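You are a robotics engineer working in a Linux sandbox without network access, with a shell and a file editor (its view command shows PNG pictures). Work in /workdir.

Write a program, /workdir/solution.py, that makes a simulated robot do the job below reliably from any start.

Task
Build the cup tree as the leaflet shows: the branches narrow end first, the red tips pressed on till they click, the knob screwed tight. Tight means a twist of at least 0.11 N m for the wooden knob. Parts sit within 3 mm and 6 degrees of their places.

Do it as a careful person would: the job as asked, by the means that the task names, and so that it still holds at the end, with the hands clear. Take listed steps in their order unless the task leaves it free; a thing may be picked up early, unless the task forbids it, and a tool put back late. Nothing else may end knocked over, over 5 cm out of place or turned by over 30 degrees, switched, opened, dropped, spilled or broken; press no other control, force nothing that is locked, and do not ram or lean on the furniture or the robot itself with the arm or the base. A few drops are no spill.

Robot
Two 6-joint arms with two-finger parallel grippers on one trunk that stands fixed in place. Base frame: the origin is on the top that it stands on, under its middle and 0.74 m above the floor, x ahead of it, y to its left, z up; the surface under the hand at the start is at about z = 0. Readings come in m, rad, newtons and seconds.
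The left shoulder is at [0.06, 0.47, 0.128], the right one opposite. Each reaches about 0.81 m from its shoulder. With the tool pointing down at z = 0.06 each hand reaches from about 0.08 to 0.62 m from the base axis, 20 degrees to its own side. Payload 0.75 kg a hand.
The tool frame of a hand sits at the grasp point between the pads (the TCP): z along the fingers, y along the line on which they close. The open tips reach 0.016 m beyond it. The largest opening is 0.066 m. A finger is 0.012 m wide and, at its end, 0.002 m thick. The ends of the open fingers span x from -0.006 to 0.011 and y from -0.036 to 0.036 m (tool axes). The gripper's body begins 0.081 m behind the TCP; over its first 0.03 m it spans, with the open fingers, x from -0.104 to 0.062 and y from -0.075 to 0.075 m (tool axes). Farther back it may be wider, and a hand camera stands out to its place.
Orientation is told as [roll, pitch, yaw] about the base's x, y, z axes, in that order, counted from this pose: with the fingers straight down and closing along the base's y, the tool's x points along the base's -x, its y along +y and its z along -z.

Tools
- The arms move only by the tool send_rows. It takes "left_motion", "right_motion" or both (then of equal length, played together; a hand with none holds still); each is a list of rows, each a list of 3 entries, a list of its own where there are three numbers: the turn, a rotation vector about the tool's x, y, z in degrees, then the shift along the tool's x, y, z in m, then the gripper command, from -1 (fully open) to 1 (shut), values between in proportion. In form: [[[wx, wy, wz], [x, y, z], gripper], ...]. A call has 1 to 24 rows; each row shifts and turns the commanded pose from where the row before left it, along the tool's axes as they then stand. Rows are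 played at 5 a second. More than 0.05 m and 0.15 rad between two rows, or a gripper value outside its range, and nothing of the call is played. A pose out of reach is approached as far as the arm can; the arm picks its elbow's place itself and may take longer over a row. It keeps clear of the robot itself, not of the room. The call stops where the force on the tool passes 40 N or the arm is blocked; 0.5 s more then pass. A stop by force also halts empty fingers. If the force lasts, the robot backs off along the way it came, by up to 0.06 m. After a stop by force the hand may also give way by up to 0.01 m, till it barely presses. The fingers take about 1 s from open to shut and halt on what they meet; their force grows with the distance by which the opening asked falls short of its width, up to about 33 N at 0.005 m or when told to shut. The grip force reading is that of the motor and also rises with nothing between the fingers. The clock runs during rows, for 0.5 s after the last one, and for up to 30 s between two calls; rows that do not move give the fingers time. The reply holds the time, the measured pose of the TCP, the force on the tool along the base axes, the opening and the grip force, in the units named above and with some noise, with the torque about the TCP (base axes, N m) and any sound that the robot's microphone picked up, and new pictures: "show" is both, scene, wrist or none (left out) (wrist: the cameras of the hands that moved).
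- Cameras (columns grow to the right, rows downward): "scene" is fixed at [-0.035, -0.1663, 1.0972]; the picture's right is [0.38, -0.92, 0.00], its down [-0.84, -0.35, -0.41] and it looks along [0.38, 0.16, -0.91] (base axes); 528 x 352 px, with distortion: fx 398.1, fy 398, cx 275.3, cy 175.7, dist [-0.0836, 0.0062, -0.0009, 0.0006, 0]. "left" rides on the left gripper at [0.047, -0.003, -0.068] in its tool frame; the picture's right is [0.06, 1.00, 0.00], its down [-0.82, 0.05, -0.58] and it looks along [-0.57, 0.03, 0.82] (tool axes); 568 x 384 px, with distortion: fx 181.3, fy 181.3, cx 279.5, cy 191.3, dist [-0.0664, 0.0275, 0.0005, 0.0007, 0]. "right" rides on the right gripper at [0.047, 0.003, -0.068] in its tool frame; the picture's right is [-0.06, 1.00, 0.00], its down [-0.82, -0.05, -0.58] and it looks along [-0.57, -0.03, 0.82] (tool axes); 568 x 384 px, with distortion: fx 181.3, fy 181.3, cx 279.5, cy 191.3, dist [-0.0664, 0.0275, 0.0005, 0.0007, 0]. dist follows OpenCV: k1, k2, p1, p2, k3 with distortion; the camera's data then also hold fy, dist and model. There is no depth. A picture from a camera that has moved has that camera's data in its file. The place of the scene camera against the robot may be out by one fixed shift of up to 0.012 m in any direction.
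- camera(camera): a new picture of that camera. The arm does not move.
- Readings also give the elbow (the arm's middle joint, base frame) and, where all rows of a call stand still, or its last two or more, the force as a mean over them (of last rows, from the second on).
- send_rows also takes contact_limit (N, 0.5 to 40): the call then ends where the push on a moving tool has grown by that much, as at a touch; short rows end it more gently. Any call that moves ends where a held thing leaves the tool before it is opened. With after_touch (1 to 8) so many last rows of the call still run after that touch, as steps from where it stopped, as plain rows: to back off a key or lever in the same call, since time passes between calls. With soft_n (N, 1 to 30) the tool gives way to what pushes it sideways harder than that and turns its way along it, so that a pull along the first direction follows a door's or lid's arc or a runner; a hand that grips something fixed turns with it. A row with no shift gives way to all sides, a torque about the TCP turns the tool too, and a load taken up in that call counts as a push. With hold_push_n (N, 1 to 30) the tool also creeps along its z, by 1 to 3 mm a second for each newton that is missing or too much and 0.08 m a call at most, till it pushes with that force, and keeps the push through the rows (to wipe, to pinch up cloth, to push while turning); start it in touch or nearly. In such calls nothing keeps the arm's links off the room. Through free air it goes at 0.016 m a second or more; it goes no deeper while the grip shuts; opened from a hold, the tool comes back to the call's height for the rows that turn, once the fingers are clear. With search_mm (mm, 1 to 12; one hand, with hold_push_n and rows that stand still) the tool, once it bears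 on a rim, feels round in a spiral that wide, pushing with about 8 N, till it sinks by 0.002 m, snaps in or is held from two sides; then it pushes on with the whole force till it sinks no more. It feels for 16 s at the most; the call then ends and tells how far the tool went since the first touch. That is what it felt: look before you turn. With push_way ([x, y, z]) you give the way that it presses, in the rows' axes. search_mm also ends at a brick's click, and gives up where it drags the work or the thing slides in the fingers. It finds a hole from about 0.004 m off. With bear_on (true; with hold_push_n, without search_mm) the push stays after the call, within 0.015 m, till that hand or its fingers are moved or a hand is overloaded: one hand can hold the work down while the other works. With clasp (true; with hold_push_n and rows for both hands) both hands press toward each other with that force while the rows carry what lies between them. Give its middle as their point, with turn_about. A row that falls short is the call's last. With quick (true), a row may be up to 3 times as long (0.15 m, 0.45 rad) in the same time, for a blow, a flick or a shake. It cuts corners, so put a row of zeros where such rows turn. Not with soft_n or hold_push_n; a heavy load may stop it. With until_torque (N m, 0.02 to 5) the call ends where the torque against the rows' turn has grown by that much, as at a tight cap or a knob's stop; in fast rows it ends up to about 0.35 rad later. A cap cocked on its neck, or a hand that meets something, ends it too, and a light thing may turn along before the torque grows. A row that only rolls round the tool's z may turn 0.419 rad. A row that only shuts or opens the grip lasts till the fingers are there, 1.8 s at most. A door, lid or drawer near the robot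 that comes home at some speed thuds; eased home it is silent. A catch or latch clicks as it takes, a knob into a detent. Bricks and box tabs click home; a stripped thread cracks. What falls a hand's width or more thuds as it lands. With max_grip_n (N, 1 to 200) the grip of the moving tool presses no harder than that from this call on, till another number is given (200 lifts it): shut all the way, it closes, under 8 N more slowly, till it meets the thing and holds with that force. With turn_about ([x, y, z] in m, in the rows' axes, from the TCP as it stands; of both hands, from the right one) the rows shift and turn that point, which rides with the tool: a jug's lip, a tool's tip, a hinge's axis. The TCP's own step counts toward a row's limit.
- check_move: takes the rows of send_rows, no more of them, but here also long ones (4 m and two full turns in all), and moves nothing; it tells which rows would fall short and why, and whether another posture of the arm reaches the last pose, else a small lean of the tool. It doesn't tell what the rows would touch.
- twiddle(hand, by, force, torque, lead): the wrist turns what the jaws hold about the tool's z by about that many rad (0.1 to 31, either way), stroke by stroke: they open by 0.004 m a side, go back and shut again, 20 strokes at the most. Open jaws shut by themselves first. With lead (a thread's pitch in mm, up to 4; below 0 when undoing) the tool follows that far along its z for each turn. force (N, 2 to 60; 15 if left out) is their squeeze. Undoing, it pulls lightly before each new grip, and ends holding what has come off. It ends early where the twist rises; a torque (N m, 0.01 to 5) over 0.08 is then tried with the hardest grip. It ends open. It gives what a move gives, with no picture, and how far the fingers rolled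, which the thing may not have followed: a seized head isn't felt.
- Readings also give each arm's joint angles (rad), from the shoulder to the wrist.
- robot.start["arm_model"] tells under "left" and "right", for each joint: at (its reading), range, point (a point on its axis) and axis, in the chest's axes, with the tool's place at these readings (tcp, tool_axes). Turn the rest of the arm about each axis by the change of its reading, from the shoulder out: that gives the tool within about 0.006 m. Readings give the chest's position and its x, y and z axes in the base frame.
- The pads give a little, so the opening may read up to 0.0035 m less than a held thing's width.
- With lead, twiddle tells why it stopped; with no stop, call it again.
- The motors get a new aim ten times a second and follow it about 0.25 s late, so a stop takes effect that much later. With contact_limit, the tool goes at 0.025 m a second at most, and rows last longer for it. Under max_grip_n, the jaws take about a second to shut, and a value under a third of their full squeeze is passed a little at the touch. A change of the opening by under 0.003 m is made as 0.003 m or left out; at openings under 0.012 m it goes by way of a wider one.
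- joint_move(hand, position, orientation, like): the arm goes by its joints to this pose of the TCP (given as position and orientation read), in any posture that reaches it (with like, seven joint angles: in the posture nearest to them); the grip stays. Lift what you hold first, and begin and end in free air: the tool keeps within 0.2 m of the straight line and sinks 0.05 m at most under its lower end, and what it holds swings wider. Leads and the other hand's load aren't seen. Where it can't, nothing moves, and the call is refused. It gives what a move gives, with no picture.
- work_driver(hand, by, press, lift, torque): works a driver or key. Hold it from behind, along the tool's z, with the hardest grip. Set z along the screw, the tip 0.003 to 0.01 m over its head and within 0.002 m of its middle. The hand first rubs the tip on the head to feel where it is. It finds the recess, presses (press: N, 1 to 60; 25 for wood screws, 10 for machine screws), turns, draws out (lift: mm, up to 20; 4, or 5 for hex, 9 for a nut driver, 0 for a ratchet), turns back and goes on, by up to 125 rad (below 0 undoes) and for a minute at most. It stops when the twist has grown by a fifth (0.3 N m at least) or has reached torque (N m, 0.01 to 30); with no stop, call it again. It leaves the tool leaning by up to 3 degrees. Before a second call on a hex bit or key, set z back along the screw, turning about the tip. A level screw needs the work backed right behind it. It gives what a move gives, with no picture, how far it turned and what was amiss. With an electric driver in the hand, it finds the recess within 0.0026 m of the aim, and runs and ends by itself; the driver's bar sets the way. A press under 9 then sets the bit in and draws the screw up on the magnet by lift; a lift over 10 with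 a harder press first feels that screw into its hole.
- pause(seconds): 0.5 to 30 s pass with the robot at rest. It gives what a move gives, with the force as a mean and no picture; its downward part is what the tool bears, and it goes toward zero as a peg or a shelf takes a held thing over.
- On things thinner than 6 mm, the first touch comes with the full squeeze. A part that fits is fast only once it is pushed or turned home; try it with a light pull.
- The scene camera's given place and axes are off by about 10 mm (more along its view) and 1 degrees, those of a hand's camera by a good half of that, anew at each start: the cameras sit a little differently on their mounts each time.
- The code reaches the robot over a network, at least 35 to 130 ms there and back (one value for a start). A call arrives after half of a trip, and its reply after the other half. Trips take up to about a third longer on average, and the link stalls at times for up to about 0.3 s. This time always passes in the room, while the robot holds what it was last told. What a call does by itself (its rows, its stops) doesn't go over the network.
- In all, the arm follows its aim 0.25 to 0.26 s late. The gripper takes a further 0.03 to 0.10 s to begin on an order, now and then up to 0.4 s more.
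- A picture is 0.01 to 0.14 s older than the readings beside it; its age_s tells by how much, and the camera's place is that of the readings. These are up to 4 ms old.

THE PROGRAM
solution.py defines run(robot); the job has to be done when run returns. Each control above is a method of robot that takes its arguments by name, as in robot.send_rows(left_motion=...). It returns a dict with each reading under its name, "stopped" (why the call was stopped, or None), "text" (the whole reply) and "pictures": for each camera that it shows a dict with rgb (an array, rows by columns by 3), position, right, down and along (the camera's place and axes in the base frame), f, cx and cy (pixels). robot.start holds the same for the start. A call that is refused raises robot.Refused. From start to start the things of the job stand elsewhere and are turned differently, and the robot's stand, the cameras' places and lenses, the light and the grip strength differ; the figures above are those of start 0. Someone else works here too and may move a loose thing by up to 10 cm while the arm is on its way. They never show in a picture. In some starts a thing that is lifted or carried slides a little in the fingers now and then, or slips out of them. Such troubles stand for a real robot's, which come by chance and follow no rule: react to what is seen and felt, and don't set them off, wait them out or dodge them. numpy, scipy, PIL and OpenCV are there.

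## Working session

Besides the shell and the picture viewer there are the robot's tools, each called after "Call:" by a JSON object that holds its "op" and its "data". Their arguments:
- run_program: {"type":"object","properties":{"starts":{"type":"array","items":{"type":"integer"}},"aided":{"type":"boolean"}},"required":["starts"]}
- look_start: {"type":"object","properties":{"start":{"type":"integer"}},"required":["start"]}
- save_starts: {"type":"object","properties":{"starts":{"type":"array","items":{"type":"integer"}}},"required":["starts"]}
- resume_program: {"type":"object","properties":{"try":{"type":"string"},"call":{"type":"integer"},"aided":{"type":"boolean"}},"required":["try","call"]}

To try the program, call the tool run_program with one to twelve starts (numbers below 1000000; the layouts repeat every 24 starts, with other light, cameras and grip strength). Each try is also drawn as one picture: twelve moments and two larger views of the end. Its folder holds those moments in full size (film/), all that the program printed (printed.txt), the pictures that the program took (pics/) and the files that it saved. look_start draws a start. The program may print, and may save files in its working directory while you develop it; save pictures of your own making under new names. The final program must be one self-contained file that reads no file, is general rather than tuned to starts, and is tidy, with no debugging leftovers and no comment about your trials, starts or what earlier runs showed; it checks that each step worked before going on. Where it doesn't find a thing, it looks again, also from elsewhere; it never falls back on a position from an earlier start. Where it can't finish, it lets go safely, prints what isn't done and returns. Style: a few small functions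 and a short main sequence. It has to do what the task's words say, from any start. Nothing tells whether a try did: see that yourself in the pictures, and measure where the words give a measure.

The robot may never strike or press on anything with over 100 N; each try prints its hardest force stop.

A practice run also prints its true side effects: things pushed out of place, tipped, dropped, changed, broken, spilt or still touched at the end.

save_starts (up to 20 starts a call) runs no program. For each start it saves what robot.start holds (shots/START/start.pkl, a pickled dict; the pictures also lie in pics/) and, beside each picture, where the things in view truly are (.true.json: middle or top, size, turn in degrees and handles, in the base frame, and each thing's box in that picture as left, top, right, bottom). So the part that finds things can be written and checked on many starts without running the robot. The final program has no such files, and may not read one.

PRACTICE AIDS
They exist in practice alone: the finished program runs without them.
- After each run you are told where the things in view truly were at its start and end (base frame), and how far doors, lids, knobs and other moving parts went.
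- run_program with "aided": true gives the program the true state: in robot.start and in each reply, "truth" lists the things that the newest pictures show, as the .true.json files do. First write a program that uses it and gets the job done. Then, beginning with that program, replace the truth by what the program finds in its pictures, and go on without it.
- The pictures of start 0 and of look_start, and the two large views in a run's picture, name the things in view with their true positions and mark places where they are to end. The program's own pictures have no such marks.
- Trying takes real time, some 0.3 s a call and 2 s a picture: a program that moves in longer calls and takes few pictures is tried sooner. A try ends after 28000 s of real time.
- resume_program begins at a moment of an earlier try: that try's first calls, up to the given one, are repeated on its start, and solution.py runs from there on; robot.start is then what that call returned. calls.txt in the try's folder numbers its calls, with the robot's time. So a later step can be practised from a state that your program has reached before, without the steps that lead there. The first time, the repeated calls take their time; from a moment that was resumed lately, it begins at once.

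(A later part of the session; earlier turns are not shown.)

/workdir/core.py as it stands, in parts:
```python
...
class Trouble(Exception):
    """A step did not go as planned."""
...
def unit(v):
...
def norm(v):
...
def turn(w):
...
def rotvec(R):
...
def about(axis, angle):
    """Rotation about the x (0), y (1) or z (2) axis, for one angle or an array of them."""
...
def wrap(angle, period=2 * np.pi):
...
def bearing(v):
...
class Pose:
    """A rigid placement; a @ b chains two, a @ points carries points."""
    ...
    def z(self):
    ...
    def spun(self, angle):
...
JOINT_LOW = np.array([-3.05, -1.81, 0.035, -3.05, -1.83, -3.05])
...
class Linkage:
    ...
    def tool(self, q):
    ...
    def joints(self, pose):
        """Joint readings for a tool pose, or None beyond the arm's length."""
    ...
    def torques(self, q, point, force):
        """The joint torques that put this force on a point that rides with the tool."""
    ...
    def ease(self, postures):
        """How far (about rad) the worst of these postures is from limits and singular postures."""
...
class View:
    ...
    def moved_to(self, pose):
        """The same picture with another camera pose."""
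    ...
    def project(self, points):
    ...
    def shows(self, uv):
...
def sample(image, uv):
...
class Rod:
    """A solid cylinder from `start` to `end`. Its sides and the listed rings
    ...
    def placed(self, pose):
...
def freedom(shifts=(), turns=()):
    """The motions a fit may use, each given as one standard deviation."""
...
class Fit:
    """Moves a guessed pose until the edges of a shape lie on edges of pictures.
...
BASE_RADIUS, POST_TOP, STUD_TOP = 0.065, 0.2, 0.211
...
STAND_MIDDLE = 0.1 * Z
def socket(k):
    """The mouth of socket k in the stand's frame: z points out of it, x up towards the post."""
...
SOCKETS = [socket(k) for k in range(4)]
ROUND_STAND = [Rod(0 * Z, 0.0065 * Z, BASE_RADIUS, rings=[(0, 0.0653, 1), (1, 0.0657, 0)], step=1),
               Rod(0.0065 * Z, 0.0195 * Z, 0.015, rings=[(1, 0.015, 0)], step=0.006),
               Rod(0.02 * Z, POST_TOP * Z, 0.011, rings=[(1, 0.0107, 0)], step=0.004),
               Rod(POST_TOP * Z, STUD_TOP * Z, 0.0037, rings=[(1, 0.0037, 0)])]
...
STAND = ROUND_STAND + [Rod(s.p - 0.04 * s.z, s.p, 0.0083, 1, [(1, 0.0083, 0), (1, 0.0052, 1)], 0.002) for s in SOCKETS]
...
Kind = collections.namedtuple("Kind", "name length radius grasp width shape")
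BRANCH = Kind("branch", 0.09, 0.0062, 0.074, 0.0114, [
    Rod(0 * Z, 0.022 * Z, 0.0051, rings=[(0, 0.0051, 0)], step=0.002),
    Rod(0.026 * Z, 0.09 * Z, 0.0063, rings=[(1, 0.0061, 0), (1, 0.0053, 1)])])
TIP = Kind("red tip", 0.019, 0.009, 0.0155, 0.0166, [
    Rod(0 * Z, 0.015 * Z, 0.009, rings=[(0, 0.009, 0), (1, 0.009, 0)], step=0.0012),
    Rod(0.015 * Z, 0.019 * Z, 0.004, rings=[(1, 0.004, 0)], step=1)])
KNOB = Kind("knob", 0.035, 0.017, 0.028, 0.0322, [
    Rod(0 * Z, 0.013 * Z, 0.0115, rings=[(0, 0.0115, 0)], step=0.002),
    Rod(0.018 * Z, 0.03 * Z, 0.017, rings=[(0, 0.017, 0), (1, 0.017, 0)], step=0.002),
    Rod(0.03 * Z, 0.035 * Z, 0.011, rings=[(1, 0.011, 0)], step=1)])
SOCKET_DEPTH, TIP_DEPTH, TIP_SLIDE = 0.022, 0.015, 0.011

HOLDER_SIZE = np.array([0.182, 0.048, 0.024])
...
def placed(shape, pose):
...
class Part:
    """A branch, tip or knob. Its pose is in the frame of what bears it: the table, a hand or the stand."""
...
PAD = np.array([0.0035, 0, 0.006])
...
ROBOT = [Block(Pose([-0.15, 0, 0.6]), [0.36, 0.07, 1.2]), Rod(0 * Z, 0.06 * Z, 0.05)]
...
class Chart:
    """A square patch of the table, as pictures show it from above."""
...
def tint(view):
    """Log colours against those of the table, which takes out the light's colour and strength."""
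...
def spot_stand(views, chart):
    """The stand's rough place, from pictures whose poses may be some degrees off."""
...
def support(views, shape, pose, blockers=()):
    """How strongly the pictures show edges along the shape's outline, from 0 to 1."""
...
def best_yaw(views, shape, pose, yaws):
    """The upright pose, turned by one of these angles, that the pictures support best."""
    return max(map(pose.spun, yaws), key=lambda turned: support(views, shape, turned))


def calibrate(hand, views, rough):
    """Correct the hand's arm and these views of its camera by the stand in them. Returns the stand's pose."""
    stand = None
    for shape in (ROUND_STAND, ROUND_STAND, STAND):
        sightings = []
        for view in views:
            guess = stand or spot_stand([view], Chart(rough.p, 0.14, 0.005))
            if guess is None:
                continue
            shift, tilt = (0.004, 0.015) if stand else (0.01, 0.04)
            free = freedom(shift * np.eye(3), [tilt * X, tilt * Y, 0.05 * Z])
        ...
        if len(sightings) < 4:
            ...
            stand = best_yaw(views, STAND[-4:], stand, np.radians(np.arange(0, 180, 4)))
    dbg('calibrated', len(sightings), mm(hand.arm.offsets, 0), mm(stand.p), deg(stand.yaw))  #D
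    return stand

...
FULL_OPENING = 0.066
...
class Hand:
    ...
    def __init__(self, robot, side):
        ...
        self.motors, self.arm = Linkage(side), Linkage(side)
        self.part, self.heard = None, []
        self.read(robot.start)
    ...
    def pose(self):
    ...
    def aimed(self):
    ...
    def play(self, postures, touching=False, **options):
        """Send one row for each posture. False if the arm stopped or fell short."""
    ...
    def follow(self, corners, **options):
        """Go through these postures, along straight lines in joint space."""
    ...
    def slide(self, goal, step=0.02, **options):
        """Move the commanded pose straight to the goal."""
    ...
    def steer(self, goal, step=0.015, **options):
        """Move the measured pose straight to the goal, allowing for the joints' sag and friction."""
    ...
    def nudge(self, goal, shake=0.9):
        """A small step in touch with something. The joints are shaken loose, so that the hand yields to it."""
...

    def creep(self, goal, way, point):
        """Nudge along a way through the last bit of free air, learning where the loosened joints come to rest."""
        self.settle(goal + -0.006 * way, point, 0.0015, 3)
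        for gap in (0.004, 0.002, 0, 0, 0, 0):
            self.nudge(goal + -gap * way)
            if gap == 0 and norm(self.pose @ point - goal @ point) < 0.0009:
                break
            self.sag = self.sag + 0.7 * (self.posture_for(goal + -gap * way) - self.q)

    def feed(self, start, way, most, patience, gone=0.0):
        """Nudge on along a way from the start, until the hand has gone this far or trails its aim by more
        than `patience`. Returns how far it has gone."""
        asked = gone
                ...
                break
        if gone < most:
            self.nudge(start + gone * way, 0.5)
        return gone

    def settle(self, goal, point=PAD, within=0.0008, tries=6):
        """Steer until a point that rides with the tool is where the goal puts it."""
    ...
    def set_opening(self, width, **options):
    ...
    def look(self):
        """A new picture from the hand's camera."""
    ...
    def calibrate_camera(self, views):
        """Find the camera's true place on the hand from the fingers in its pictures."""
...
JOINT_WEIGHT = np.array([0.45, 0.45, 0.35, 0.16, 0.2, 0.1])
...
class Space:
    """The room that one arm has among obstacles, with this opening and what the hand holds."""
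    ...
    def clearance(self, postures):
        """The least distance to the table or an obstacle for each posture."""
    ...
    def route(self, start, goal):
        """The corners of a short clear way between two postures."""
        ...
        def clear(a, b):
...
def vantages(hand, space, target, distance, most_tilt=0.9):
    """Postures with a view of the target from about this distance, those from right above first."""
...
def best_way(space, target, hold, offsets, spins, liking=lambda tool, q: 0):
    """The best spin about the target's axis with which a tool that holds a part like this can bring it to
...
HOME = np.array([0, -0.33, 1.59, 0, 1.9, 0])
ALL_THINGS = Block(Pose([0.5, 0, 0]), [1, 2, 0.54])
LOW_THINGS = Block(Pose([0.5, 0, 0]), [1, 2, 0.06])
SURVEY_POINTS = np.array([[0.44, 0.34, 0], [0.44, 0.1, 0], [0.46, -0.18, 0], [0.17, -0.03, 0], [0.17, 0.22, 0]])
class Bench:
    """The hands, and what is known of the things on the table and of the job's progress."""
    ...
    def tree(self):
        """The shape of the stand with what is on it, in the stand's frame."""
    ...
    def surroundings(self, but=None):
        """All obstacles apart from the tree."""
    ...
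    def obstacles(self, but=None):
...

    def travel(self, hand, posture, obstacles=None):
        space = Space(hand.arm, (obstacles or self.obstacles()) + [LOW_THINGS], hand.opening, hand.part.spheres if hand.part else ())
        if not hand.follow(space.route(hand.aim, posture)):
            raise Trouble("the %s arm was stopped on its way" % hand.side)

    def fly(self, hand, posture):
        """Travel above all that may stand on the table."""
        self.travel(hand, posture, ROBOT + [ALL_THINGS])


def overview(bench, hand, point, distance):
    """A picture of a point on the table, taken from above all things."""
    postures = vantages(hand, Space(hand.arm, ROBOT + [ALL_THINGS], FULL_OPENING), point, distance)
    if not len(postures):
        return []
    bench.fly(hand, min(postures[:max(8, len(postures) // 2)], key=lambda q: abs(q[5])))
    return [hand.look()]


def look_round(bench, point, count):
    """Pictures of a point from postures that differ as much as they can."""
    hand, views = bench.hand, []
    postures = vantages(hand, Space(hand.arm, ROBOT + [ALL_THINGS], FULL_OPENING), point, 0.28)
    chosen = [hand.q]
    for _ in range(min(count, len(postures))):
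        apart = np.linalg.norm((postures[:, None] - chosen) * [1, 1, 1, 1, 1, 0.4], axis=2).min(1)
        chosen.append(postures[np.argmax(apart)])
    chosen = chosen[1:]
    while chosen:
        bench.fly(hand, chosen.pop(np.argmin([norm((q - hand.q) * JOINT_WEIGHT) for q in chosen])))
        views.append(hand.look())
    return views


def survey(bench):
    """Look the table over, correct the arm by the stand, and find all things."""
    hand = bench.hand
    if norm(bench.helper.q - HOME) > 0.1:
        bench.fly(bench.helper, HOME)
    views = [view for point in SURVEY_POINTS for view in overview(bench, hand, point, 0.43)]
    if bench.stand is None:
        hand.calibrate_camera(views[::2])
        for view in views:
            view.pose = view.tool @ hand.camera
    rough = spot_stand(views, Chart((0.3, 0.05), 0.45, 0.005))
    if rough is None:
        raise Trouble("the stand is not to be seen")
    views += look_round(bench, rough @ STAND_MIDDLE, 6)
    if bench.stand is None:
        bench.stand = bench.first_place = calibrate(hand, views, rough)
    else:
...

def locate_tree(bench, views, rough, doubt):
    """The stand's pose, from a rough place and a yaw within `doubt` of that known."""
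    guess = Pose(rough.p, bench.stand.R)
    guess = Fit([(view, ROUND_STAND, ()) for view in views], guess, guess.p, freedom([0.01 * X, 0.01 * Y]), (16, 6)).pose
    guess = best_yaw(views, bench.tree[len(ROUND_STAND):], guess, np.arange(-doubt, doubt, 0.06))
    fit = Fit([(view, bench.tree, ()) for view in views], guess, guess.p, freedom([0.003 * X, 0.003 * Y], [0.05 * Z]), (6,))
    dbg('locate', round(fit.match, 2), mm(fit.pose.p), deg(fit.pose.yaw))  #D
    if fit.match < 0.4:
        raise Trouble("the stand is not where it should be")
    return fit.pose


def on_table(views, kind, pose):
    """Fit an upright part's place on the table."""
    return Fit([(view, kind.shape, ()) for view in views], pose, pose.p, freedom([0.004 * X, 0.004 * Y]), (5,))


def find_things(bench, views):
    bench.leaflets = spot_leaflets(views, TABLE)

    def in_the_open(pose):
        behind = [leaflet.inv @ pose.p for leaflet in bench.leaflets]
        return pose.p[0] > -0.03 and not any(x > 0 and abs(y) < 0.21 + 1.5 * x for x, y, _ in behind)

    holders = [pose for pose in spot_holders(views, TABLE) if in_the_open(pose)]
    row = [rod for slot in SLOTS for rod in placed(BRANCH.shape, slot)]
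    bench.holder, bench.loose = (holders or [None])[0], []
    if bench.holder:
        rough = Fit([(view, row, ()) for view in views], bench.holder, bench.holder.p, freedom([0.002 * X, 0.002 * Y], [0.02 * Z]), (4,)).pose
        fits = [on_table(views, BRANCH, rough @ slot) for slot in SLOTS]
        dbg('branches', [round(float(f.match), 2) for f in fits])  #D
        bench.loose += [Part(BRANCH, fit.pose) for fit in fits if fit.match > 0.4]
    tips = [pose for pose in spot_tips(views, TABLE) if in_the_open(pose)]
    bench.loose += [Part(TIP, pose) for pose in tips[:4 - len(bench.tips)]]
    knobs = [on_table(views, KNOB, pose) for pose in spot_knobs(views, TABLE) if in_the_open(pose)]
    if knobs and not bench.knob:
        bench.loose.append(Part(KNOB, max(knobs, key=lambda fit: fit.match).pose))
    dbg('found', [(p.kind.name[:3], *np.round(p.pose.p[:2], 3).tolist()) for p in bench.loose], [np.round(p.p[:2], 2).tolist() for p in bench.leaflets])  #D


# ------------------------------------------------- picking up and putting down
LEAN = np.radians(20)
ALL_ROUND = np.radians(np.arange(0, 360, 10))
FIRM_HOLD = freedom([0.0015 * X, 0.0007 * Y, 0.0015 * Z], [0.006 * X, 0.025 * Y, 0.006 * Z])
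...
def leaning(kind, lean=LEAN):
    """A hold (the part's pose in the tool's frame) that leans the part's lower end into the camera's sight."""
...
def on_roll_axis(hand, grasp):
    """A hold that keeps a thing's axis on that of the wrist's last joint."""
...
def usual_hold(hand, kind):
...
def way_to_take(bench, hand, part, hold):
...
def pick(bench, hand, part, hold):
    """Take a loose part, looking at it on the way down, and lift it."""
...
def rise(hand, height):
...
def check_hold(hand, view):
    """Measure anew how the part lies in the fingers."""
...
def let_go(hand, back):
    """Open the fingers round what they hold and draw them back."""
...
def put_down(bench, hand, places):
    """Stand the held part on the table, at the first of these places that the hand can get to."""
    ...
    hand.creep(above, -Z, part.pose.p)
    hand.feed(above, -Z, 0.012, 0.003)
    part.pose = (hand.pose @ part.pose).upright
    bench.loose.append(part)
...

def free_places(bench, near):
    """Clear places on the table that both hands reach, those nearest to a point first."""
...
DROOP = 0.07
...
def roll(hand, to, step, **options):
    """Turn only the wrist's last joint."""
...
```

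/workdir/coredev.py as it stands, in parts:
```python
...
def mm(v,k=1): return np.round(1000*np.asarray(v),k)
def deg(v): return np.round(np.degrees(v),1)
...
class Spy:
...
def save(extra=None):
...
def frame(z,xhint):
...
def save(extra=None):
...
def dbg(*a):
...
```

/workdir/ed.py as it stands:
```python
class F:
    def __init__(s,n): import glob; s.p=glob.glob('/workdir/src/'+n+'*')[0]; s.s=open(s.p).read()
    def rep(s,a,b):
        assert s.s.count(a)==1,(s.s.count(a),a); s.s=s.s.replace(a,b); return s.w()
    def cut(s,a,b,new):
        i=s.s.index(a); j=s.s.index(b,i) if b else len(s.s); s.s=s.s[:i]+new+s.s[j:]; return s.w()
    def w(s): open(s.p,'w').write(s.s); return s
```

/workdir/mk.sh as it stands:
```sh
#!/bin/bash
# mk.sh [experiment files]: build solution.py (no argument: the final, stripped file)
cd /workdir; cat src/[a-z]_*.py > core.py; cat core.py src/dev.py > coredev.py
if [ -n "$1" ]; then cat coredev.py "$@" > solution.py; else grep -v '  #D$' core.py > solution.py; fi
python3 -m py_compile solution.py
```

```bash
cd /workdir && python3 - <<'EOF'
from ed import F
f=F('c_')
f.cut("TIP = Kind","KNOB = Kind",'''TIP = Kind("red tip", 0.019, 0.009, 0.0155, 0.0168, [
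    Rod(0 * Z, 0.017 * Z, 0.0091, rings=[(0, 0.0091, 0), (1, 0.0091, 0)], step=0.0012),
    Rod(0.017 * Z, 0.019 * Z, 0.003, step=1)])
''')
f.rep("SOCKET_DEPTH, TIP_DEPTH, TIP_SLIDE = 0.022, 0.015, 0.011\n",'''SOCKET_DEPTH, TIP_DEPTH, DROOP = 0.022, 0.0115, 0.07
BRANCH_END = Pose(BRANCH.length * Z)

# The parts in their places, in the stand's frame. A branch droops by the play it has in its socket.
BRANCH_SEATS = [s @ Pose(-SOCKET_DEPTH / 2 * Z, about(1, -DROOP)) @ Pose(-SOCKET_DEPTH / 2 * Z) for s in SOCKETS]
TIP_SEATS = [seat @ BRANCH_END @ Pose(-TIP_DEPTH * Z) for seat in BRANCH_SEATS]
KNOB_SEAT = Pose(POST_TOP * Z)
''')
f=F('e_')
f.cut("    def creep","    def feed",'''    def creep(self, goal, way, point):
        """Nudge along a way through the last bit of free air, learning where the loosened joints come to rest."""
        self.settle(goal + -0.006 * way, point, 0.0015, 3)
        for gap in (0.004, 0.002, 0, 0, 0, 0):
            self.nudge(goal + -gap * way)
            short = (goal @ point - self.pose @ point) @ way
            target = goal + -(gap or short) * way
            if gap == 0 and norm(self.pose @ point - target @ point) < 0.0008:
                break
            self.sag = self.sag + 0.7 * (self.posture_for(target) - self.q)

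''')
f.rep('''        if gone < most:
            self.nudge(start + gone * way, 0.5)
''','')
f.rep("self.part, self.heard = None, []","self.part, self.heard, self.calibrated = None, [], False")
f=F('d_')
f.rep('''    stand = None
    for shape in''','''    hand.calibrate_camera(views[::3])
    for view in views:
        view.pose = view.tool @ hand.camera
    stand = None
    for shape in''')
f.rep("    dbg('calibrated'","    hand.calibrated = True\n    dbg('calibrated'")
f=F('g_')
f.cut("    def travel","def overview",'''    def travel(self, hand, posture, obstacles=None):
        carried = hand.part.spheres if hand.part else ()
        space = Space(hand.arm, (obstacles or self.obstacles()) + [LOW_THINGS], hand.opening, carried)
        if not hand.follow(space.route(hand.aim, posture)):
            raise Trouble("the %s arm was stopped on its way" % hand.side)

    def fly(self, hand, posture):
        """Travel above all that may stand on the table, once the hand is up there."""
        low = self.stand and open_air(hand).clearance(hand.q)[0] < 0
        self.travel(hand, posture, self.obstacles() if low else ROBOT + [ALL_THINGS])

    def park(self, hand):
        if norm(hand.q - HOME) > 0.1:
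            self.fly(hand, HOME)


def open_air(hand):
    return Space(hand.arm, ROBOT + [ALL_THINGS], FULL_OPENING, hand.part.spheres if hand.part else ())


''')
f.cut("def overview","def locate_tree",'''def overview(bench, hand, point, distance):
    """A picture of a point on the table, taken from above all things."""
    postures = vantages(hand, open_air(hand), point, distance)
    if not len(postures):
        return []
    bench.fly(hand, min(postures[:max(8, len(postures) // 2)], key=lambda q: abs(q[5])))
    return [hand.look()]


def look_round(bench, hand, point, count):
    """Pictures of a point from postures that differ as much as they can."""
    for distance in (0.28, 0.34, 0.42):
        postures = vantages(hand, open_air(hand), point, distance)
        if len(postures) > 20:
            break
    chosen, views = [hand.q], []
    for _ in range(min(count, len(postures))):
        apart = np.linalg.norm((postures[:, None] - chosen) * [1, 1, 1, 1, 1, 0.4], axis=2).min(1)
        chosen.append(postures[np.argmax(apart)])
    chosen = chosen[1:]
    while chosen:
        bench.fly(hand, chosen.pop(np.argmin([norm((q - hand.q) * JOINT_WEIGHT) for q in chosen])))
        views.append(hand.look())
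    return views


def survey(bench):
    """Look the table over and find all things. The first time, the stand serves to correct the arm."""
    hand = bench.hand
    bench.park(bench.helper)
    views = [view for point in SURVEY_POINTS for view in overview(bench, hand, point, 0.43)]
    rough = spot_stand(views, Chart((0.3, 0.05), 0.45, 0.005))
    if rough is None:
        raise Trouble("the stand is not to be seen")
    views += look_round(bench, hand, rough @ STAND_MIDDLE, 6)
    if hand.calibrated:
        expected, bench.stand = bench.stand, locate_tree(bench, views, rough, np.pi)
        if norm(bench.stand.p - expected.p) > 0.025:
            bench.first_place = Pose(bench.first_place.p + bench.stand.p - expected.p, bench.first_place.R)
        check_tree(bench, views)
    else:
        bench.stand = bench.first_place = calibrate(hand, views, rough)
    find_things(bench, views)


def call_helper(bench):
    """Correct the right arm by the stand too, so that both arms agree on where things are."""
    helper, arm = bench.helper, bench.helper.arm
    seen = calibrate(helper, look_round(bench, helper, bench.stand @ STAND_MIDDLE, 9), bench.stand)
    twist = wrap(bench.stand.yaw - seen.yaw, np.pi)
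    arm.offsets[0] += arm.mirror * twist
    arm.shoulder = arm.shoulder + bench.stand.p - seen.turned(about(2, twist), arm.shoulder).p
    dbg('helper', deg(twist), mm(arm.shoulder))  #D


''')
f.cut("def locate_tree","def on_table",'''def locate_tree(bench, views, rough, doubt):
    """The stand's pose, from a rough place and a yaw within `doubt` of that known."""
    guess = Pose(rough.p, bench.stand.R)
    guess = Fit([(view, ROUND_STAND, ()) for view in views], guess, guess.p, freedom([0.01 * X, 0.01 * Y]), (16, 6)).pose
    guess = best_yaw(views, bench.tree[len(ROUND_STAND):], guess, np.arange(-doubt, doubt, 0.06))
    fit = Fit([(view, bench.tree, ()) for view in views], guess, guess.p, freedom([0.003 * X, 0.003 * Y], [0.05 * Z]), (6,))
    dbg('locate', round(fit.match, 2), mm(fit.pose.p), deg(fit.pose.yaw))  #D
    if fit.match < 0.4:
        raise Trouble("the stand is not where it should be")
    return fit.pose


def fit_in_socket(sights, k):
    """Fit the branch in socket k, which has some play there, to (view, blockers) in the stand's frame."""
    seat = BRANCH_SEATS[k]
    free = freedom([*0.0004 * np.eye(3), 0.002 * seat.z], [0.04 * seat.R[:, 0], 0.015 * seat.R[:, 1]])
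    return Fit([(view, BRANCH.shape[1:], STAND + blockers) for view, blockers in sights], seat, seat @ (SOCKET_DEPTH / 2 * Z), free)


def shows_colour(views, likeness, point):
    """Whether most of the pictures have a colour at this point."""
    pixels = [(view, view.project(point[None, None])) for view in views]
    scores = [likeness(sample(tint(view), uv)).item() for view, uv in pixels if view.shows(uv[0])[0]]
    dbg('colour', np.round(np.sort(scores), 1))  #D
    return len(scores) > 0 and np.median(scores) > 0.4


def check_tree(bench, views):
    """Bring what is known of the tree up to date with the pictures."""
    local = [(view.moved_to(bench.stand.inv @ view.pose), []) for view in views]
    fits = [fit_in_socket(local, k) for k in range(4)]
    dbg('tree', [round(float(fit.match), 2) for fit in fits])  #D
    bench.branches = {k: Part(BRANCH, fit.pose) for k, fit in enumerate(fits) if fit.match > 0.5}
    tips = {k: Part(TIP, branch.pose @ BRANCH_END @ Pose(-TIP_DEPTH * Z)) for k, branch in bench.branches.items()}
    bench.tips = {k: tip for k, tip in tips.items() if shows_colour(views, redness, bench.stand @ tip.middle)}
    bench.clicked &= set(bench.tips)
    on_top = shows_colour(views, woodiness, bench.stand @ ((STUD_TOP + 0.017) * Z))
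    bench.knob, bench.tight = (Part(KNOB, KNOB_SEAT), bench.tight) if on_top else (None, False)


''')
f=F('d_')
f.rep("    return max(map(pose.spun, yaws), key=lambda turned: support(views, shape, turned))","    return pose.spun(max(yaws, key=lambda yaw: support(views, shape, pose.spun(yaw)) - 0.003 * abs(yaw)))")
f=F('h_')
f.rep("ALL_ROUND =","LEANS = np.radians([20, 35, -20, 50, -35])\nALL_ROUND =")
f.rep('''    hand.feed(above, -Z, 0.012, 0.003)
''','''    hand.nudge(above + -hand.feed(above, -Z, 0.012, 0.003) * Z)
''')
f.cut("def free_places",None,'''def free_places(bench, part, hand):
    """Clear places for a part that this hand reaches and where the left hand can take it well, the best first."""
    points = Chart((0.27, 0.2), 0.33, 0.03).points.reshape(-1, 3)
    room = np.min([thing.distance(points + 0.01 * Z) for thing in bench.obstacles()], 0)
    room = np.minimum(room, np.linalg.norm(points - bench.stand.p, axis=1) - 0.13)
    reach = np.max([np.linalg.norm((points - h.arm.shoulder)[:, :2], axis=1) for h in (hand, bench.hand)], 0)
    cost = 3 * np.maximum(0.07 - room, 0) + 3 * np.maximum(reach - 0.52, 0) + 0.1 * np.linalg.norm(points - hand.pose.p, axis=1)
    for k in [k for k in np.argsort(cost) if room[k] > 0.02 and 0.05 < points[k, 0] < 0.5][:60]:
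        way = way_to_take(bench, bench.hand, Part(part.kind, Pose(points[k])), usual_hold(bench.hand, part.kind))
        if way and way.roomy:
            yield Pose(points[k])


def ways_to_bring(bench, part):
    """For each hand and lean with which a part can be taken at all: merit, hand, lean."""
    for hand, lean in itertools.product((bench.hand, bench.helper), LEANS):
        way = way_to_take(bench, hand, part, leaning(part.kind, lean))
        if way:
            yield way.merit - 2 * abs(lean - LEAN) - 0.4 * (hand is bench.helper), hand, lean


def bring(bench, part):
    """Move a part that is far off, or close to the tree, to where the left hand can take it in the usual way."""
    _, hand, lean = max(ways_to_bring(bench, part), key=lambda way: way[0], default=(0, None, 0))
    dbg('bring', hand and hand.side, deg(lean))  #D
    if hand is None:
        raise Trouble("neither hand can get at the %s" % part.kind.name)
    if hand is bench.helper:
        bench.park(bench.hand)
        if not hand.calibrated:
            call_helper(bench)
    pick(bench, hand, part, leaning(part.kind, lean))
    put_down(bench, hand, free_places(bench, part, hand))
    bench.park(bench.helper)


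def fetch(bench, kind):
    """Take a loose part of this kind into the left hand, unless it holds one."""
    hand, hold = bench.hand, usual_hold(bench.hand, kind)
    if hand.part:
        return
    parts = [part for part in bench.loose if part.kind is kind]
    if not parts:
        raise Trouble("no loose %s is to be seen" % kind.name)
    ways = [way_to_take(bench, hand, part, hold) for part in parts]
    merits = [way.merit if way else -9 for way in ways]
    part = parts[np.argmax(merits)]
    if max(merits) < 0.6:
        bring(bench, part)
    pick(bench, hand, part, hold)
''')
EOF
cat > src/i_build.py <<'EOF'


# ------------------------------------------------------------------ the stand

NEAR_STAND = freedom([0.003 * X, 0.003 * Y, 0.0004 * Z], [0.006 * X, 0.006 * Y, 0.02 * Z])
POST_GRASP, POST_WIDTH = 0.188, 0.0214


def see_stand(bench):
    """Look at the stand from where the hand is. Returns the picture and the stand's pose as it shows there."""
    hand, guess = bench.hand, bench.stand
    view = hand.look()
    blockers = placed(bench.tree[len(STAND):], guess)
    if hand.part:
        check_hold(hand, view)
        blockers += placed(hand.part.rods, hand.pose)
    fit = Fit([(view, STAND, blockers)], guess, guess @ STAND_MIDDLE, NEAR_STAND)
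    dbg('stand', round(fit.match, 2), fit.count, mm(fit.pose @ STAND_MIDDLE - guess @ STAND_MIDDLE), deg(rotvec(fit.pose.R @ guess.R.T)))  #D
    if fit.match < 0.45:
        raise Trouble("the stand is not where it was")
    bench.stand = Pose(fit.pose @ STAND_MIDDLE, fit.pose.R).upright
    return view, fit.pose


def over_post(bench, opening):
    """The hand's room for work on the top of the post."""
    sides = [rod for part in [*bench.branches.values(), *bench.tips.values()] for rod in part.rods]
    return Space(bench.hand.arm, bench.surroundings() + placed(STAND[-4:] + sides, bench.stand), opening)


def way_to_post(bench, shift, angle):
    """How to take the post for this shift and turn: the hold and the way. A post too far off for
    upright fingers is taken with leaning ones; these can only shift it."""
    leaned = [Pose(PAD, about(1, lean + np.pi)) @ Pose(-POST_GRASP * Z) for lean in (-0.3, 0.3, -0.6, 0.6)]
    for hold in [on_roll_axis(bench.hand, POST_GRASP)] + leaned:
        way = best_way(over_post(bench, 0.044), bench.stand, hold, [0.03 * Z, 0 * Z, shift + 0.015 * Z], ALL_ROUND,
                       lambda tool, q: -abs(q[5] + angle / 2))
        if way:
            return hold, way
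    raise Trouble("the hand cannot get at the post")


def move_stand(bench, goal, within=0.015):
    """Take the stand by its post, take up its weight, and turn and shift it to the goal."""
    hand = bench.hand
    for _ in range(4):
        angle = wrap(goal.yaw - bench.stand.yaw)
        if abs(angle) < 0.14 and norm(goal.p - bench.stand.p) < within:
            return
        hold, way = way_to_post(bench, goal.p - bench.stand.p, angle)
        hand.set_opening(0.044)
        bench.travel(hand, way.postures[0])
        grasp = see_stand(bench)[1] @ (POST_GRASP * Z)
        hand.settle(Pose(grasp - POST_GRASP * Z, bench.stand.R).spun(way.spin) @ hold.inv, within=0.0012)
        hand.set_opening(0)
        if abs(hand.opening - POST_WIDTH) > 0.004:
            raise Trouble("the fingers did not close on the post")
        rest, start = hand.aimed, hand.pose
        while hand.pose.p[2] < start.p[2] + 0.002 and hand.aimed.p[2] < rest.p[2] + 0.02:
            rise(hand, 0.004)
        lift = hand.aimed.p[2] - rest.p[2]
        dbg('lifted', mm(hand.pose.p - start.p), mm(lift), np.round(hand.force, 1), hand.opening, 'angle', deg(angle), 'shift', mm(goal.p - bench.stand.p), np.round(hand.q, 2))  #D
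        hand.shift(goal.p - bench.stand.p, 0.006)
        if hand.pose.z[2] < -0.99:
            hand.roll(np.clip(hand.aim[5] + angle, -2.9, 2.9), 0.15)
        hand.shift(-lift * Z, 0.004)
        bench.stand = (hand.pose @ start.inv @ bench.stand + 0 * Z)
        bench.stand = Pose(bench.stand @ (POST_GRASP * Z), bench.stand.R).upright
        let_go(hand, 0.03 * Z)
        dbg('expect', mm(bench.stand.p), deg(bench.stand.yaw))  #D
        bench.stand = locate_tree(bench, [hand.look()], bench.stand, 0.2 + 0.4 * abs(angle))
        bench.awkward.clear()
    raise Trouble("the stand does not go where it should")


# ------------------------------------------------------ the branches and tips

SPINS = np.radians(np.arange(130, 231, 10))
SPOTS = np.array([(x, y, 0) for x in np.arange(-4, 4.1, 0.25) for y in np.arange(-4, 4.1, 0.25)]) / 1000
ENGAGED = 0.006
STEEPER = np.radians(16)
FINGER_END = Pose([0.004, 0, 0.017], about(1, np.pi))
JOINT_STIFFNESS = np.array([200, 200, 200, 40, 20, 20])


def around_socket(bench, stand, k, opening):
    """The hand's room for work at socket k, with the stand like this."""
    others = [part for parts in (bench.branches, bench.tips) for j, part in parts.items() if j != k]
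    return Space(bench.hand.arm, bench.surroundings() + placed(STAND + [rod for part in others for rod in part.rods], stand), opening)


def way_to_fit(bench, stand, kind, k, hold):
    """The best way to bring a part held like this to its place at socket k."""
    mouth, depth = (stand @ SOCKETS[k], SOCKET_DEPTH) if kind is BRANCH else (stand @ BRANCH_SEATS[k] @ BRANCH_END, TIP_DEPTH)
    return best_way(around_socket(bench, stand, k, kind.width + 0.016), mouth, hold, np.outer([0.03, 0, -depth - 0.002], mouth.z),
                    SPINS, lambda tool, q: -4 * (tool.z[2] + 0.9))


def way_to_press(bench, stand, k):
    """The best way to press on the tip of branch k with shut fingers. They press more steeply than the
    branch runs, which keeps the stand from tipping or sliding."""
    target = Pose(stand @ TIP_SEATS[k] @ (TIP.length * Z), (stand @ SOCKETS[k]).R @ about(1, STEEPER))
    return best_way(around_socket(bench, stand, k, 0), target, FINGER_END, np.outer([0.025, 0, -0.006], target.z), ALL_ROUND,
                    lambda tool, q: 0.5 * tool.R[:, 0] @ target.R[:, 0])


def handy_sockets(bench, stand, kind, sockets):
    """Those of the sockets that the hand can serve well with the stand like this: socket to merit."""
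    ways = {k: way_to_fit(bench, stand, kind, k, leaning(kind)) for k in sockets}
    return {k: way.merit for k, way in ways.items()
            if way and way.roomy and way.merit > 1.6 and (kind is BRANCH or way_to_press(bench, stand, k))}


def next_socket(bench, kind, sockets):
    """One of these sockets that the hand can serve, a lower one first, after turning the stand if need be."""
    handy = handy_sockets(bench, bench.stand, kind, sockets - bench.awkward)
    if not handy:
        turned = [bench.first_place.spun(yaw) for yaw in np.radians(np.arange(0, 360, 15))]
        merits = np.array([sum(handy_sockets(bench, stand, kind, sockets).values()) for stand in turned])
        steady = merits + 0.3 * (np.roll(merits, 1) + np.roll(merits, -1))
        steady[0] += 1.6 * (kind is TIP)
        steady[[abs(wrap(stand.yaw - bench.stand.yaw)) < 0.4 for stand in turned]] = 0
        dbg('yaws', np.round(merits, 1))  #D
        move_stand(bench, turned[np.argmax(steady * (merits > 0))])
        handy = handy_sockets(bench, bench.stand, kind, sockets)
    if not handy:
        raise Trouble("the hand cannot get at the sockets that are left")
    dbg('handy', {k: round(float(m), 2) for k, m in handy.items()})  #D
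    return max(handy, key=lambda k: handy[k] - k % 2)


def see_branch(bench, view, stand, k, sights):
    """Fit the branch in socket k to this picture and the earlier sights of it. Returns its pose."""
    hand = bench.hand
    sights.append((view.moved_to(stand.inv @ view.pose), placed(hand.part.rods, stand.inv @ hand.pose) if hand.part else []))
    fit = fit_in_socket(sights, k)
    dbg('branch', k, round(fit.match, 2), fit.count, 'foot', mm(BRANCH_SEATS[k].inv @ fit.pose.p), 'end', mm(BRANCH_SEATS[k].inv @ (fit.pose @ (0.09 * Z))))  #D
    if fit.match < 0.5:
        raise Trouble("the branch is not in its socket")
    bench.branches[k] = Part(BRANCH, fit.pose)
    return stand @ fit.pose


def line_up(bench, way, locate):
    """Bring the held part close before its place, by sight. `locate` gives that place's mouth from
    a picture and the stand's pose in it. Returns the mouth."""
    hand = bench.hand
    mouth = locate(*see_stand(bench))
    hand.settle((mouth @ Pose(0.01 * Z)).spun(way.spin) @ hand.part.pose.inv, hand.part.pose.p, 0.002)
    return locate(*see_stand(bench))


def peck(hand, mouth, spin, depth):
    """Feed the held part into the mouth to this depth, or until it meets something.
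    Returns where its end has got to, in the mouth's frame."""
    hold, gap = hand.part.pose, 0.0025
    start = (mouth @ Pose(gap * Z)).spun(spin) @ hold.inv
    hand.creep(start, -mouth.z, hold.p)
    dbg('crept', mm(mouth.inv @ (hand.pose @ hold.p)))  #D
    gone = hand.feed(start, -mouth.z, gap + min(depth, ENGAGED), 0.0035)
    if gone >= gap + ENGAGED:
        gone = hand.feed(start, -mouth.z, gap + depth - 0.0015, 0.006, gone)
    end = mouth.inv @ (hand.pose @ hold.p)
    dbg('peck', mm(end))  #D
    return end


def nearness(a, b, width):
    return np.exp(-0.5 * ((a - b) ** 2).sum(-1) / width ** 2)


def slide_on(bench, way, locate, depth, is_on):
    """Bring the held part to its place and slide it in or on, until `is_on` says so of the mouth.
    After each meeting with a rim, it is tried at the spot that is then the likeliest."""
    hand, chance = bench.hand, nearness(SPOTS, 0, 0.0015)
    bench.travel(hand, way.postures[0])
    for attempt in range(12):
        if attempt % 3 == 0:
            mouth = line_up(bench, way, locate)
        spot = SPOTS[np.argmax(nearness(SPOTS[:, None], SPOTS, 0.001) @ chance)]
        dbg('spot', mm(spot))  #D
        end = spot + peck(hand, mouth @ Pose(spot), way.spin, depth)
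        if is_on(mouth):
            return
        chance *= 1 - 0.85 * nearness(SPOTS, end * [1, 1, 0], 0.0012)
        hand.steer(hand.pose + (0.009 - end[2]) * mouth.z, touching=True)
    hand.shift(0.025 * mouth.z)
    raise Trouble("the %s does not go on" % hand.part.kind.name)


def sunk(hand, mouth):
    """How far the held part's end is past the mouth."""
    return -(mouth.inv @ (hand.pose @ hand.part.pose.p))[2]


def take_for(bench, kind, k):
    """Fetch a part for socket k. Returns the way to it with the part as it then lies in the fingers."""
    hand = bench.hand
    fetch(bench, kind)
    way = way_to_fit(bench, bench.stand, kind, k, hand.part.pose)
    if way is None:
        bench.awkward.add(k)
        raise Trouble("the %s cannot be brought to its place as it is held" % kind.name)
    return way


def fit_branch(bench, k):
    hand = bench.hand
    slide_on(bench, take_for(bench, BRANCH, k), lambda view, stand: stand @ SOCKETS[k], SOCKET_DEPTH,
             lambda mouth: sunk(hand, mouth) > ENGAGED - 0.001)
    let_go(hand, -0.035 * hand.pose.z)
    see_branch(bench, *see_stand(bench), k, [])


def fit_tip(bench, k):
    hand, sights = bench.hand, []

    def is_on(mouth):
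        if sunk(hand, mouth) > ENGAGED - 0.001:
            check_hold(hand, hand.look())
        if (hand.pose @ hand.part.pose).z @ mouth.z < 0.97:
            hand.shift(0.03 * mouth.z)
            raise Trouble("the red tip has turned in the fingers")
        return sunk(hand, mouth) > ENGAGED - 0.001

    way = take_for(bench, TIP, k)
    hand.heard = []
    slide_on(bench, way, lambda view, stand: see_branch(bench, view, stand, k, sights) @ BRANCH_END, TIP_DEPTH, is_on)
    bench.tips[k] = Part(TIP, bench.stand.inv @ hand.pose @ hand.part.pose)
    if "snap" in hand.heard:
        bench.clicked.add(k)
    let_go(hand, -0.03 * hand.pose.z)


def see_tip(bench, k):
    """Look at the tip on branch k. Returns the middle of its top."""
    view, stand = see_stand(bench)
    guess = stand @ bench.tips[k].pose
    free = freedom([0.002 * guess.R[:, 0], 0.002 * guess.R[:, 1], 0.002 * guess.z], 0.02 * guess.R.T[:2])
    fit = Fit([(view, TIP.shape, ())], guess, guess.p, free, (10, 4))
    dbg('tip', k, round(fit.match, 2), fit.count, mm((stand @ TIP_SEATS[k]).inv @ fit.pose.p))  #D
    if fit.match < 0.5 or not shows_colour([view], redness, fit.pose @ (TIP.length / 2 * Z)):
        raise Trouble("the red tip is not on its branch")
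    bench.tips[k].pose = stand.inv @ fit.pose
    return fit.pose @ (TIP.length * Z)


def press_tip(bench, k):
    """Press on the tip, ever harder, until it clicks."""
    hand, way = bench.hand, way_to_press(bench, bench.stand, k)
    if way is None:
        bench.awkward.add(k)
        raise Trouble("the hand cannot press that tip")
    hand.set_opening(0)
    bench.travel(hand, way.postures[0])
    push, upward = way.tool.z, bench.stand.R @ SOCKETS[k].R[:, 0]

    def before(top, gap):
        return way.tool + (top + 0.001 * upward - gap * push - way.tool @ FINGER_END.p)

    hand.settle(before(see_tip(bench, k), 0.011), FINGER_END.p, 0.002)
    start = before(see_tip(bench, k), 0.003)
    hand.creep(start, push, FINGER_END.p)
    hand.heard = []
    hand.feed(start, push, 0.014, 0.003)
    rest, give = hand.aim, hand.arm.torques(hand.q, FINGER_END.p, push) / JOINT_STIFFNESS
    for newtons in (10, 15, 20, 25, 30, 35, 40, 45):
        if "snap" in hand.heard or not hand.play([rest + newtons * give], touching=True):
            break
        dbg('  press', newtons, mm((hand.pose @ FINGER_END.p - start @ FINGER_END.p) @ (bench.stand @ SOCKETS[k]).R), np.round(hand.force @ (bench.stand @ SOCKETS[k]).R, 1), hand.heard[-1])  #D
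    hand.slide(start + -0.022 * push, 0.01)
    see_tip(bench, k)
    bench.clicked.add(k)
    dbg('CLICK' if "snap" in hand.heard else 'NO CLICK', k, newtons)  #D
EOF
cat > src/j_knob.py <<'EOF'


# ------------------------------------------------------------------ the knob

THREAD_PITCH, THREAD_LEAD_IN, STROKE = 0.00125, 0.003, 2.8
SEATING_TORQUE, TIGHT_TORQUE, FINAL_TORQUE = 0.12, 0.2, 0.32
KNOB_OPENING = 0.048


def way_to_screw(bench, stand, hold):
    space = over_post(bench, KNOB_OPENING)
    return best_way(space, stand @ KNOB_SEAT, hold, [0.03 * Z, 0 * Z], ALL_ROUND, lambda tool, q: -0.2 * abs(q[5] - 2.4))


def ready_stand(bench):
    """Put the stand back as it stood, or as near to that as lets the hand turn a knob on it."""
    hand, home = bench.hand, bench.first_place
    inwards = unit((hand.arm.shoulder - home.p) * [1, 1, 0])
    for shift in np.arange(0, 0.15, 0.005):
        top = (home + shift * inwards) @ KNOB_SEAT + 0.03 * Z
        if hand.arm.ease(hand.arm.joints(top.spun(bearing(inwards) - home.yaw) @ usual_hold(hand, KNOB).inv)) > 0.07:
            return move_stand(bench, home + shift * inwards, 0.005 if shift else 0.015)


def twist(hand):
    """The torque with which the hand turns against what it holds."""
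    return -np.array(hand.reply[hand.side + "_wrist_torque"]) @ hand.pose.z


def start_knob(bench):
    """Set the knob on the stud and give it a first turn. A light pull tells whether the thread has taken."""
    hand = bench.hand
    fetch(bench, KNOB)
    way = way_to_screw(bench, bench.stand, hand.part.pose)
    if way is None:
        raise Trouble("the knob cannot be brought to the post")

    def is_on(mouth):
        dbg('knob sunk', mm(sunk(hand, mouth)), np.round(hand.force, 1))  #D
        first, pressed = hand.aim[5], hand.aim
        hand.roll(-STROKE, 0.3, touching=True, until_torque=SEATING_TORQUE)
        dbg('turned', mm(sunk(hand, mouth)), np.round(hand.force, 1), round(twist(hand), 2), round(hand.q[5], 2))  #D
        start = hand.pose
        risen = hand.feed(start, Z, 0.004, 0.004)
        dbg('risen', mm(risen))  #D
        if risen >= 0.004:
            hand.roll(first, 0.3)
        else:
            hand.nudge(start)
        return risen < 0.004

    slide_on(bench, way, lambda view, stand: Pose(stand @ (STUD_TOP * Z), bench.stand.R), ENGAGED, is_on)
    bench.knob = Part(KNOB, Pose((STUD_TOP - THREAD_LEAD_IN) * Z))
    let_go(hand, 0.02 * Z)


def see_knob(bench):
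    """Look at the knob on the post. Returns the point of it that the pads are to take."""
    view, stand = see_stand(bench)
    guess = stand @ bench.knob.pose
    fit = Fit([(view, KNOB.shape, ())], guess, guess.p, freedom([0.002 * X, 0.002 * Y, 0.003 * Z]), (10, 4))
    dbg('knob', round(fit.match, 2), fit.count, mm(stand.inv @ fit.pose.p))  #D
    if fit.match < 0.4 or not shows_colour([view], woodiness, fit.pose @ (KNOB.grasp * Z)):
        raise Trouble("the knob is not on the post")
    bench.knob.pose = Pose((stand.inv @ fit.pose.p) * Z)
    return fit.pose @ (KNOB.grasp * Z)


def final_twist(hand):
    """Turn on in small steps until the twist is ample. Returns the highest twist."""
    twists = []
    while len(twists) < 10 and max(twists, default=0) < FINAL_TORQUE and hand.aim[5] > JOINT_LOW[5] + 0.05:
        hand.roll(hand.aim[5] - 0.025, 0.025, touching=True)
        twists.append(twist(hand))
    dbg('twists', np.round(twists, 2), round(hand.q[5], 2))  #D
    return max(twists, default=0)


def tighten_knob(bench):
    """Screw the knob down stroke by stroke, with a new grip for each, until it is tight."""
    hand, hold = bench.hand, usual_hold(bench.hand, KNOB)
    way = way_to_screw(bench, bench.stand, hold)
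    if way is None:
        raise Trouble("the hand cannot get at the knob")
    hand.set_opening(KNOB_OPENING)
    bench.travel(hand, way.postures[0])
    grasp = see_knob(bench)
    hand.settle(way.tool + (grasp - way.tool @ hold @ (KNOB.grasp * Z)))
    for _ in range(14):
        hand.roll(STROKE, 0.4)
        hand.set_opening(0)
        if abs(hand.opening - KNOB.width) > 0.004:
            raise Trouble("the fingers did not close on the knob")
        seated = not hand.roll(0.3 - STROKE, 0.3, touching=True, until_torque=SEATING_TORQUE)
        dbg('stroke', seated, mm(hand.pose @ hold @ (KNOB.grasp * Z) - grasp), np.round(hand.force, 1), round(twist(hand), 2), round(hand.q[5], 2), hand.opening)  #D
        bench.tight = seated and final_twist(hand) > TIGHT_TORQUE
        if bench.tight:
            hand.roll(hand.q[5], 0.1)
            let_go(hand, 0.03 * Z)
            see_knob(bench)  #D
            return
        hand.set_opening(KNOB_OPENING)
        hand.shift(-THREAD_PITCH * (STROKE - hand.q[5]) / (2 * np.pi) * Z)
    raise Trouble("the knob does not get tight")
EOF
cat > src/z_main.py <<'EOF'


# ------------------------------------------------------------------- the job

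ALL_SOCKETS = set(range(4))


def left_to_do(bench):
    jobs = [(4 - len(bench.branches), "%d of the branches not in"), (4 - len(bench.clicked), "%d of the red tips not pressed on")]
    return [words % count for count, words in jobs if count] + ["the knob not tight"] * (not bench.tight)


def build(bench):
    while len(bench.branches) < 4:
        fit_branch(bench, next_socket(bench, BRANCH, ALL_SOCKETS - set(bench.branches)))
    while len(bench.clicked) < 4:
        k = next_socket(bench, TIP, ALL_SOCKETS - bench.clicked)
        if k not in bench.tips:
            fit_tip(bench, k)
        if k not in bench.clicked:
            press_tip(bench, k)
    if not bench.knob:
        ready_stand(bench)
        start_knob(bench)
    tighten_knob(bench)


def back_off(bench):
    """Draw the hands back from what they were working on."""
    for hand in (bench.hand, bench.helper):
        if open_air(hand).clearance(hand.q)[0] < 0:
            if not hand.part:
                hand.set_opening(min(hand.opening + 0.012, FULL_OPENING))
            hand.shift(0.03 * unit(Z - hand.pose.z), 0.01)


def run(robot):
    bench = Bench(robot)
    for _ in range(5):
        try:
            survey(bench)
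            if not left_to_do(bench):
                break
            build(bench)
        except Trouble as trouble:
            print("Trouble:", trouble)
            dbg("Trouble:", trouble)  #D
            back_off(bench)
    bench.park(bench.hand)
    print("Not done: " + ", ".join(left_to_do(bench)) if left_to_do(bench) else "The cup tree is built.")
EOF
python3 - <<'EOF'
from ed import F
F('e_').rep("    def posture_for",'''    def roll(self, to, step, **options):
        """Turn only the wrist's last joint."""
        count = int(np.ceil(abs(to - self.aim[5]) / step - 1e-6))
        return self.play([np.r_[self.aim[:5], q] for q in np.linspace(self.aim[5], to, count + 1)[1:]], **options)

    def posture_for''').rep('self.heard.append(str(reply.get("heard")))','self.heard += re.findall(r"\\w+", str(reply.get("heard") or ""))')
F('a_').rep("import itertools\n","import itertools\nimport re\n")
F('g_').rep("self.clicked, self.tight = set(), False","self.clicked, self.awkward, self.tight = set(), set(), False")
F('i_').rep(", hand.heard[-1])",", hand.heard)").rep('''        bench.stand = (hand.pose @ start.inv @ bench.stand + 0 * Z)
        bench.stand = Pose(bench.stand @ (POST_GRASP * Z), bench.stand.R).upright
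''','''        carried = hand.pose @ start.inv @ bench.stand
        bench.stand = Pose(carried @ (POST_GRASP * Z), carried.R).upright
''')
EOF
cat > ex/knob.py <<'EOF'
def run(robot):
    import traceback
    robot=Spy(robot)
    try:
        bench=Bench(robot); survey(bench); ready_stand(bench); start_knob(bench); tighten_knob(bench)
    except Exception: t=traceback.format_exc(); dbg(t); print(t.strip().split('\n')[-1])
    finally: save()
EOF
./mk.sh ex/knob.py
```

```text
(no output)
```

Call:
{"op": "run_program", "data": {"starts": [0,3], "aided": true}}

```text
start 0: the program ran to its end; ended at 52 s after 36 calls; force stops 0; side effects: mt knob is still touched; picture: runs/030_start0/film.png
truly, at the start (base frame, m): cup tree stand middle [0.225, 0.172, 0.106], turned 104.0 degrees; steel branch middle [0.273, 0.353, 0.051], turned -75.0 degrees; steel branch middle [0.317, 0.364, 0.051], turned -75.0 degrees; steel branch middle [0.362, 0.376, 0.051], turned -75.0 degrees; steel branch middle [0.406, 0.387, 0.051], turned -75.0 degrees; red tip cap middle [0.368, 0.09, 0.01], turned -108.0 degrees; red tip cap middle [0.308, 0.031, 0.01], turned 145.0 degrees; red tip cap middle [0.056, 0.196, 0.01], turned -175.0 degrees; red tip cap middle [0.048, 0.132, 0.01], turned -134.0 degrees; wooden knob middle [0.386, 0.262, 0.018], turned 137.0 degrees; wooden branch holder middle [0.34, 0.37, 0.012], turned 15.0 degrees; white rack base middle [0.275, -0.5, 0.02], turned -90.0 degrees; leaflet middle [0.584, 0.253, 0.133], turned -90.0 degrees; leaflet middle [0.579, -0.5, 0.133], turned -90.0 degrees; long bright tube middle [0.272, -0.23, 0.022], turned -90.0 degrees; teal locking strip middle [0.382, -0.265, 0.007], turned 0.0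 degrees
truly, at the end (base frame, m): cup tree stand middle [0.157, 0.105, 0.106], turned 97.0 degrees; steel branch middle [0.273, 0.353, 0.051], turned -75.0 degrees; steel branch middle [0.317, 0.364, 0.051], turned -75.0 degrees; red tip cap middle [0.368, 0.09, 0.01], turned -108.0 degrees; red tip cap middle [0.308, 0.031, 0.01], turned 145.0 degrees; red tip cap middle [0.056, 0.196, 0.01], turned -175.0 degrees; red tip cap middle [0.048, 0.132, 0.01], turned -134.0 degrees; wooden knob middle [0.227, 0.168, 0.242], turned -118.0 degrees; white rack base middle [0.275, -0.5, 0.02], turned -90.0 degrees; wooden branch holder middle [0.34, 0.37, 0.012], turned 15.0 degrees; leaflet middle [0.579, -0.5, 0.133], turned -90.0 degrees; long bright tube middle [0.272, -0.23, 0.022], turned -90.0 degrees; teal locking strip middle [0.382, -0.265, 0.007], turned 0.0 degrees; black side rail middle [0.33, -0.24, 0.017], turned 0.0 degrees; long bright tube middle [0.241, -0.23, 0.022], turned -90.0 degrees; long bright tube middle [0.21, -0.23, 0.022], turned -90.0 degrees
<run_path>.Trouble: the stand is not where it was

start 3: the program ran to its end; ended at 256 s after 165 calls; force stops 0; side effects: none; picture: runs/030_start3/film.png
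truly, at the start (base frame, m): cup tree stand middle [0.257, 0.101, 0.106], turned 111.0 degrees; steel branch middle [0.224, 0.333, 0.051], turned -99.0 degrees; steel branch middle [0.27, 0.326, 0.051], turned -99.0 degrees; steel branch middle [0.315, 0.319, 0.051], turned -99.0 degrees; steel branch middle [0.361, 0.311, 0.051], turned -99.0 degrees; red tip cap middle [0.21, -0.062, 0.01], turned 137.0 degrees; red tip cap middle [0.332, 0.235, 0.01], turned 142.0 degrees; red tip cap middle [0.387, -0.054, 0.01], turned 108.0 degrees; red tip cap middle [0.387, 0.002, 0.01], turned 37.0 degrees; wooden knob middle [0.338, -0.152, 0.018], turned 10.0 degrees; white rack base middle [0.275, -0.55, 0.02], turned -90.0 degrees; long bright tube middle [0.272, -0.28, 0.022], turned -90.0 degrees; black side rail middle [0.33, -0.29, 0.017], turned 0.0 degrees; long bright tube middle [0.241, -0.28, 0.022], turned -90.0 degrees; teal locking strip middle [0.382, -0.315, 0.007], turned 0.0 degrees; wooden branch holder middle [0.293, 0.322, 0.012], turned -9.0 degrees
truly, at the end (base frame, m): cup tree stand middle [0.258, 0.113, 0.106], turned -58.0 degrees; steel branch middle [0.224, 0.333, 0.051], turned -99.0 degrees; steel branch middle [0.27, 0.326, 0.051], turned -99.0 degrees; red tip cap middle [0.21, -0.062, 0.01], turned 137.0 degrees; red tip cap middle [0.387, -0.054, 0.01], turned 108.0 degrees; red tip cap middle [0.387, 0.002, 0.01], turned 37.0 degrees; wooden knob middle [0.258, 0.113, 0.218], turned -7.0 degrees; white rack base middle [0.275, -0.55, 0.02], turned -90.0 degrees; wooden branch holder middle [0.293, 0.322, 0.012], turned -9.0 degrees; leaflet middle [0.528, 0.198, 0.133], turned -91.0 degrees; long bright tube middle [0.272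, -0.28, 0.022], turned -90.0 degrees; black side rail middle [0.33, -0.29, 0.017], turned 0.0 degrees; long bright tube middle [0.241, -0.28, 0.022], turned -90.0 degrees; teal locking strip middle [0.382, -0.315, 0.007], turned 0.0 degrees; leaflet middle [0.579, -0.55, 0.133], turned -90.0 degrees; long bright tube middle [0.21, -0.28, 0.022], turned -90.0 degrees
<run_path>.Trouble: the stand is not where it was
```

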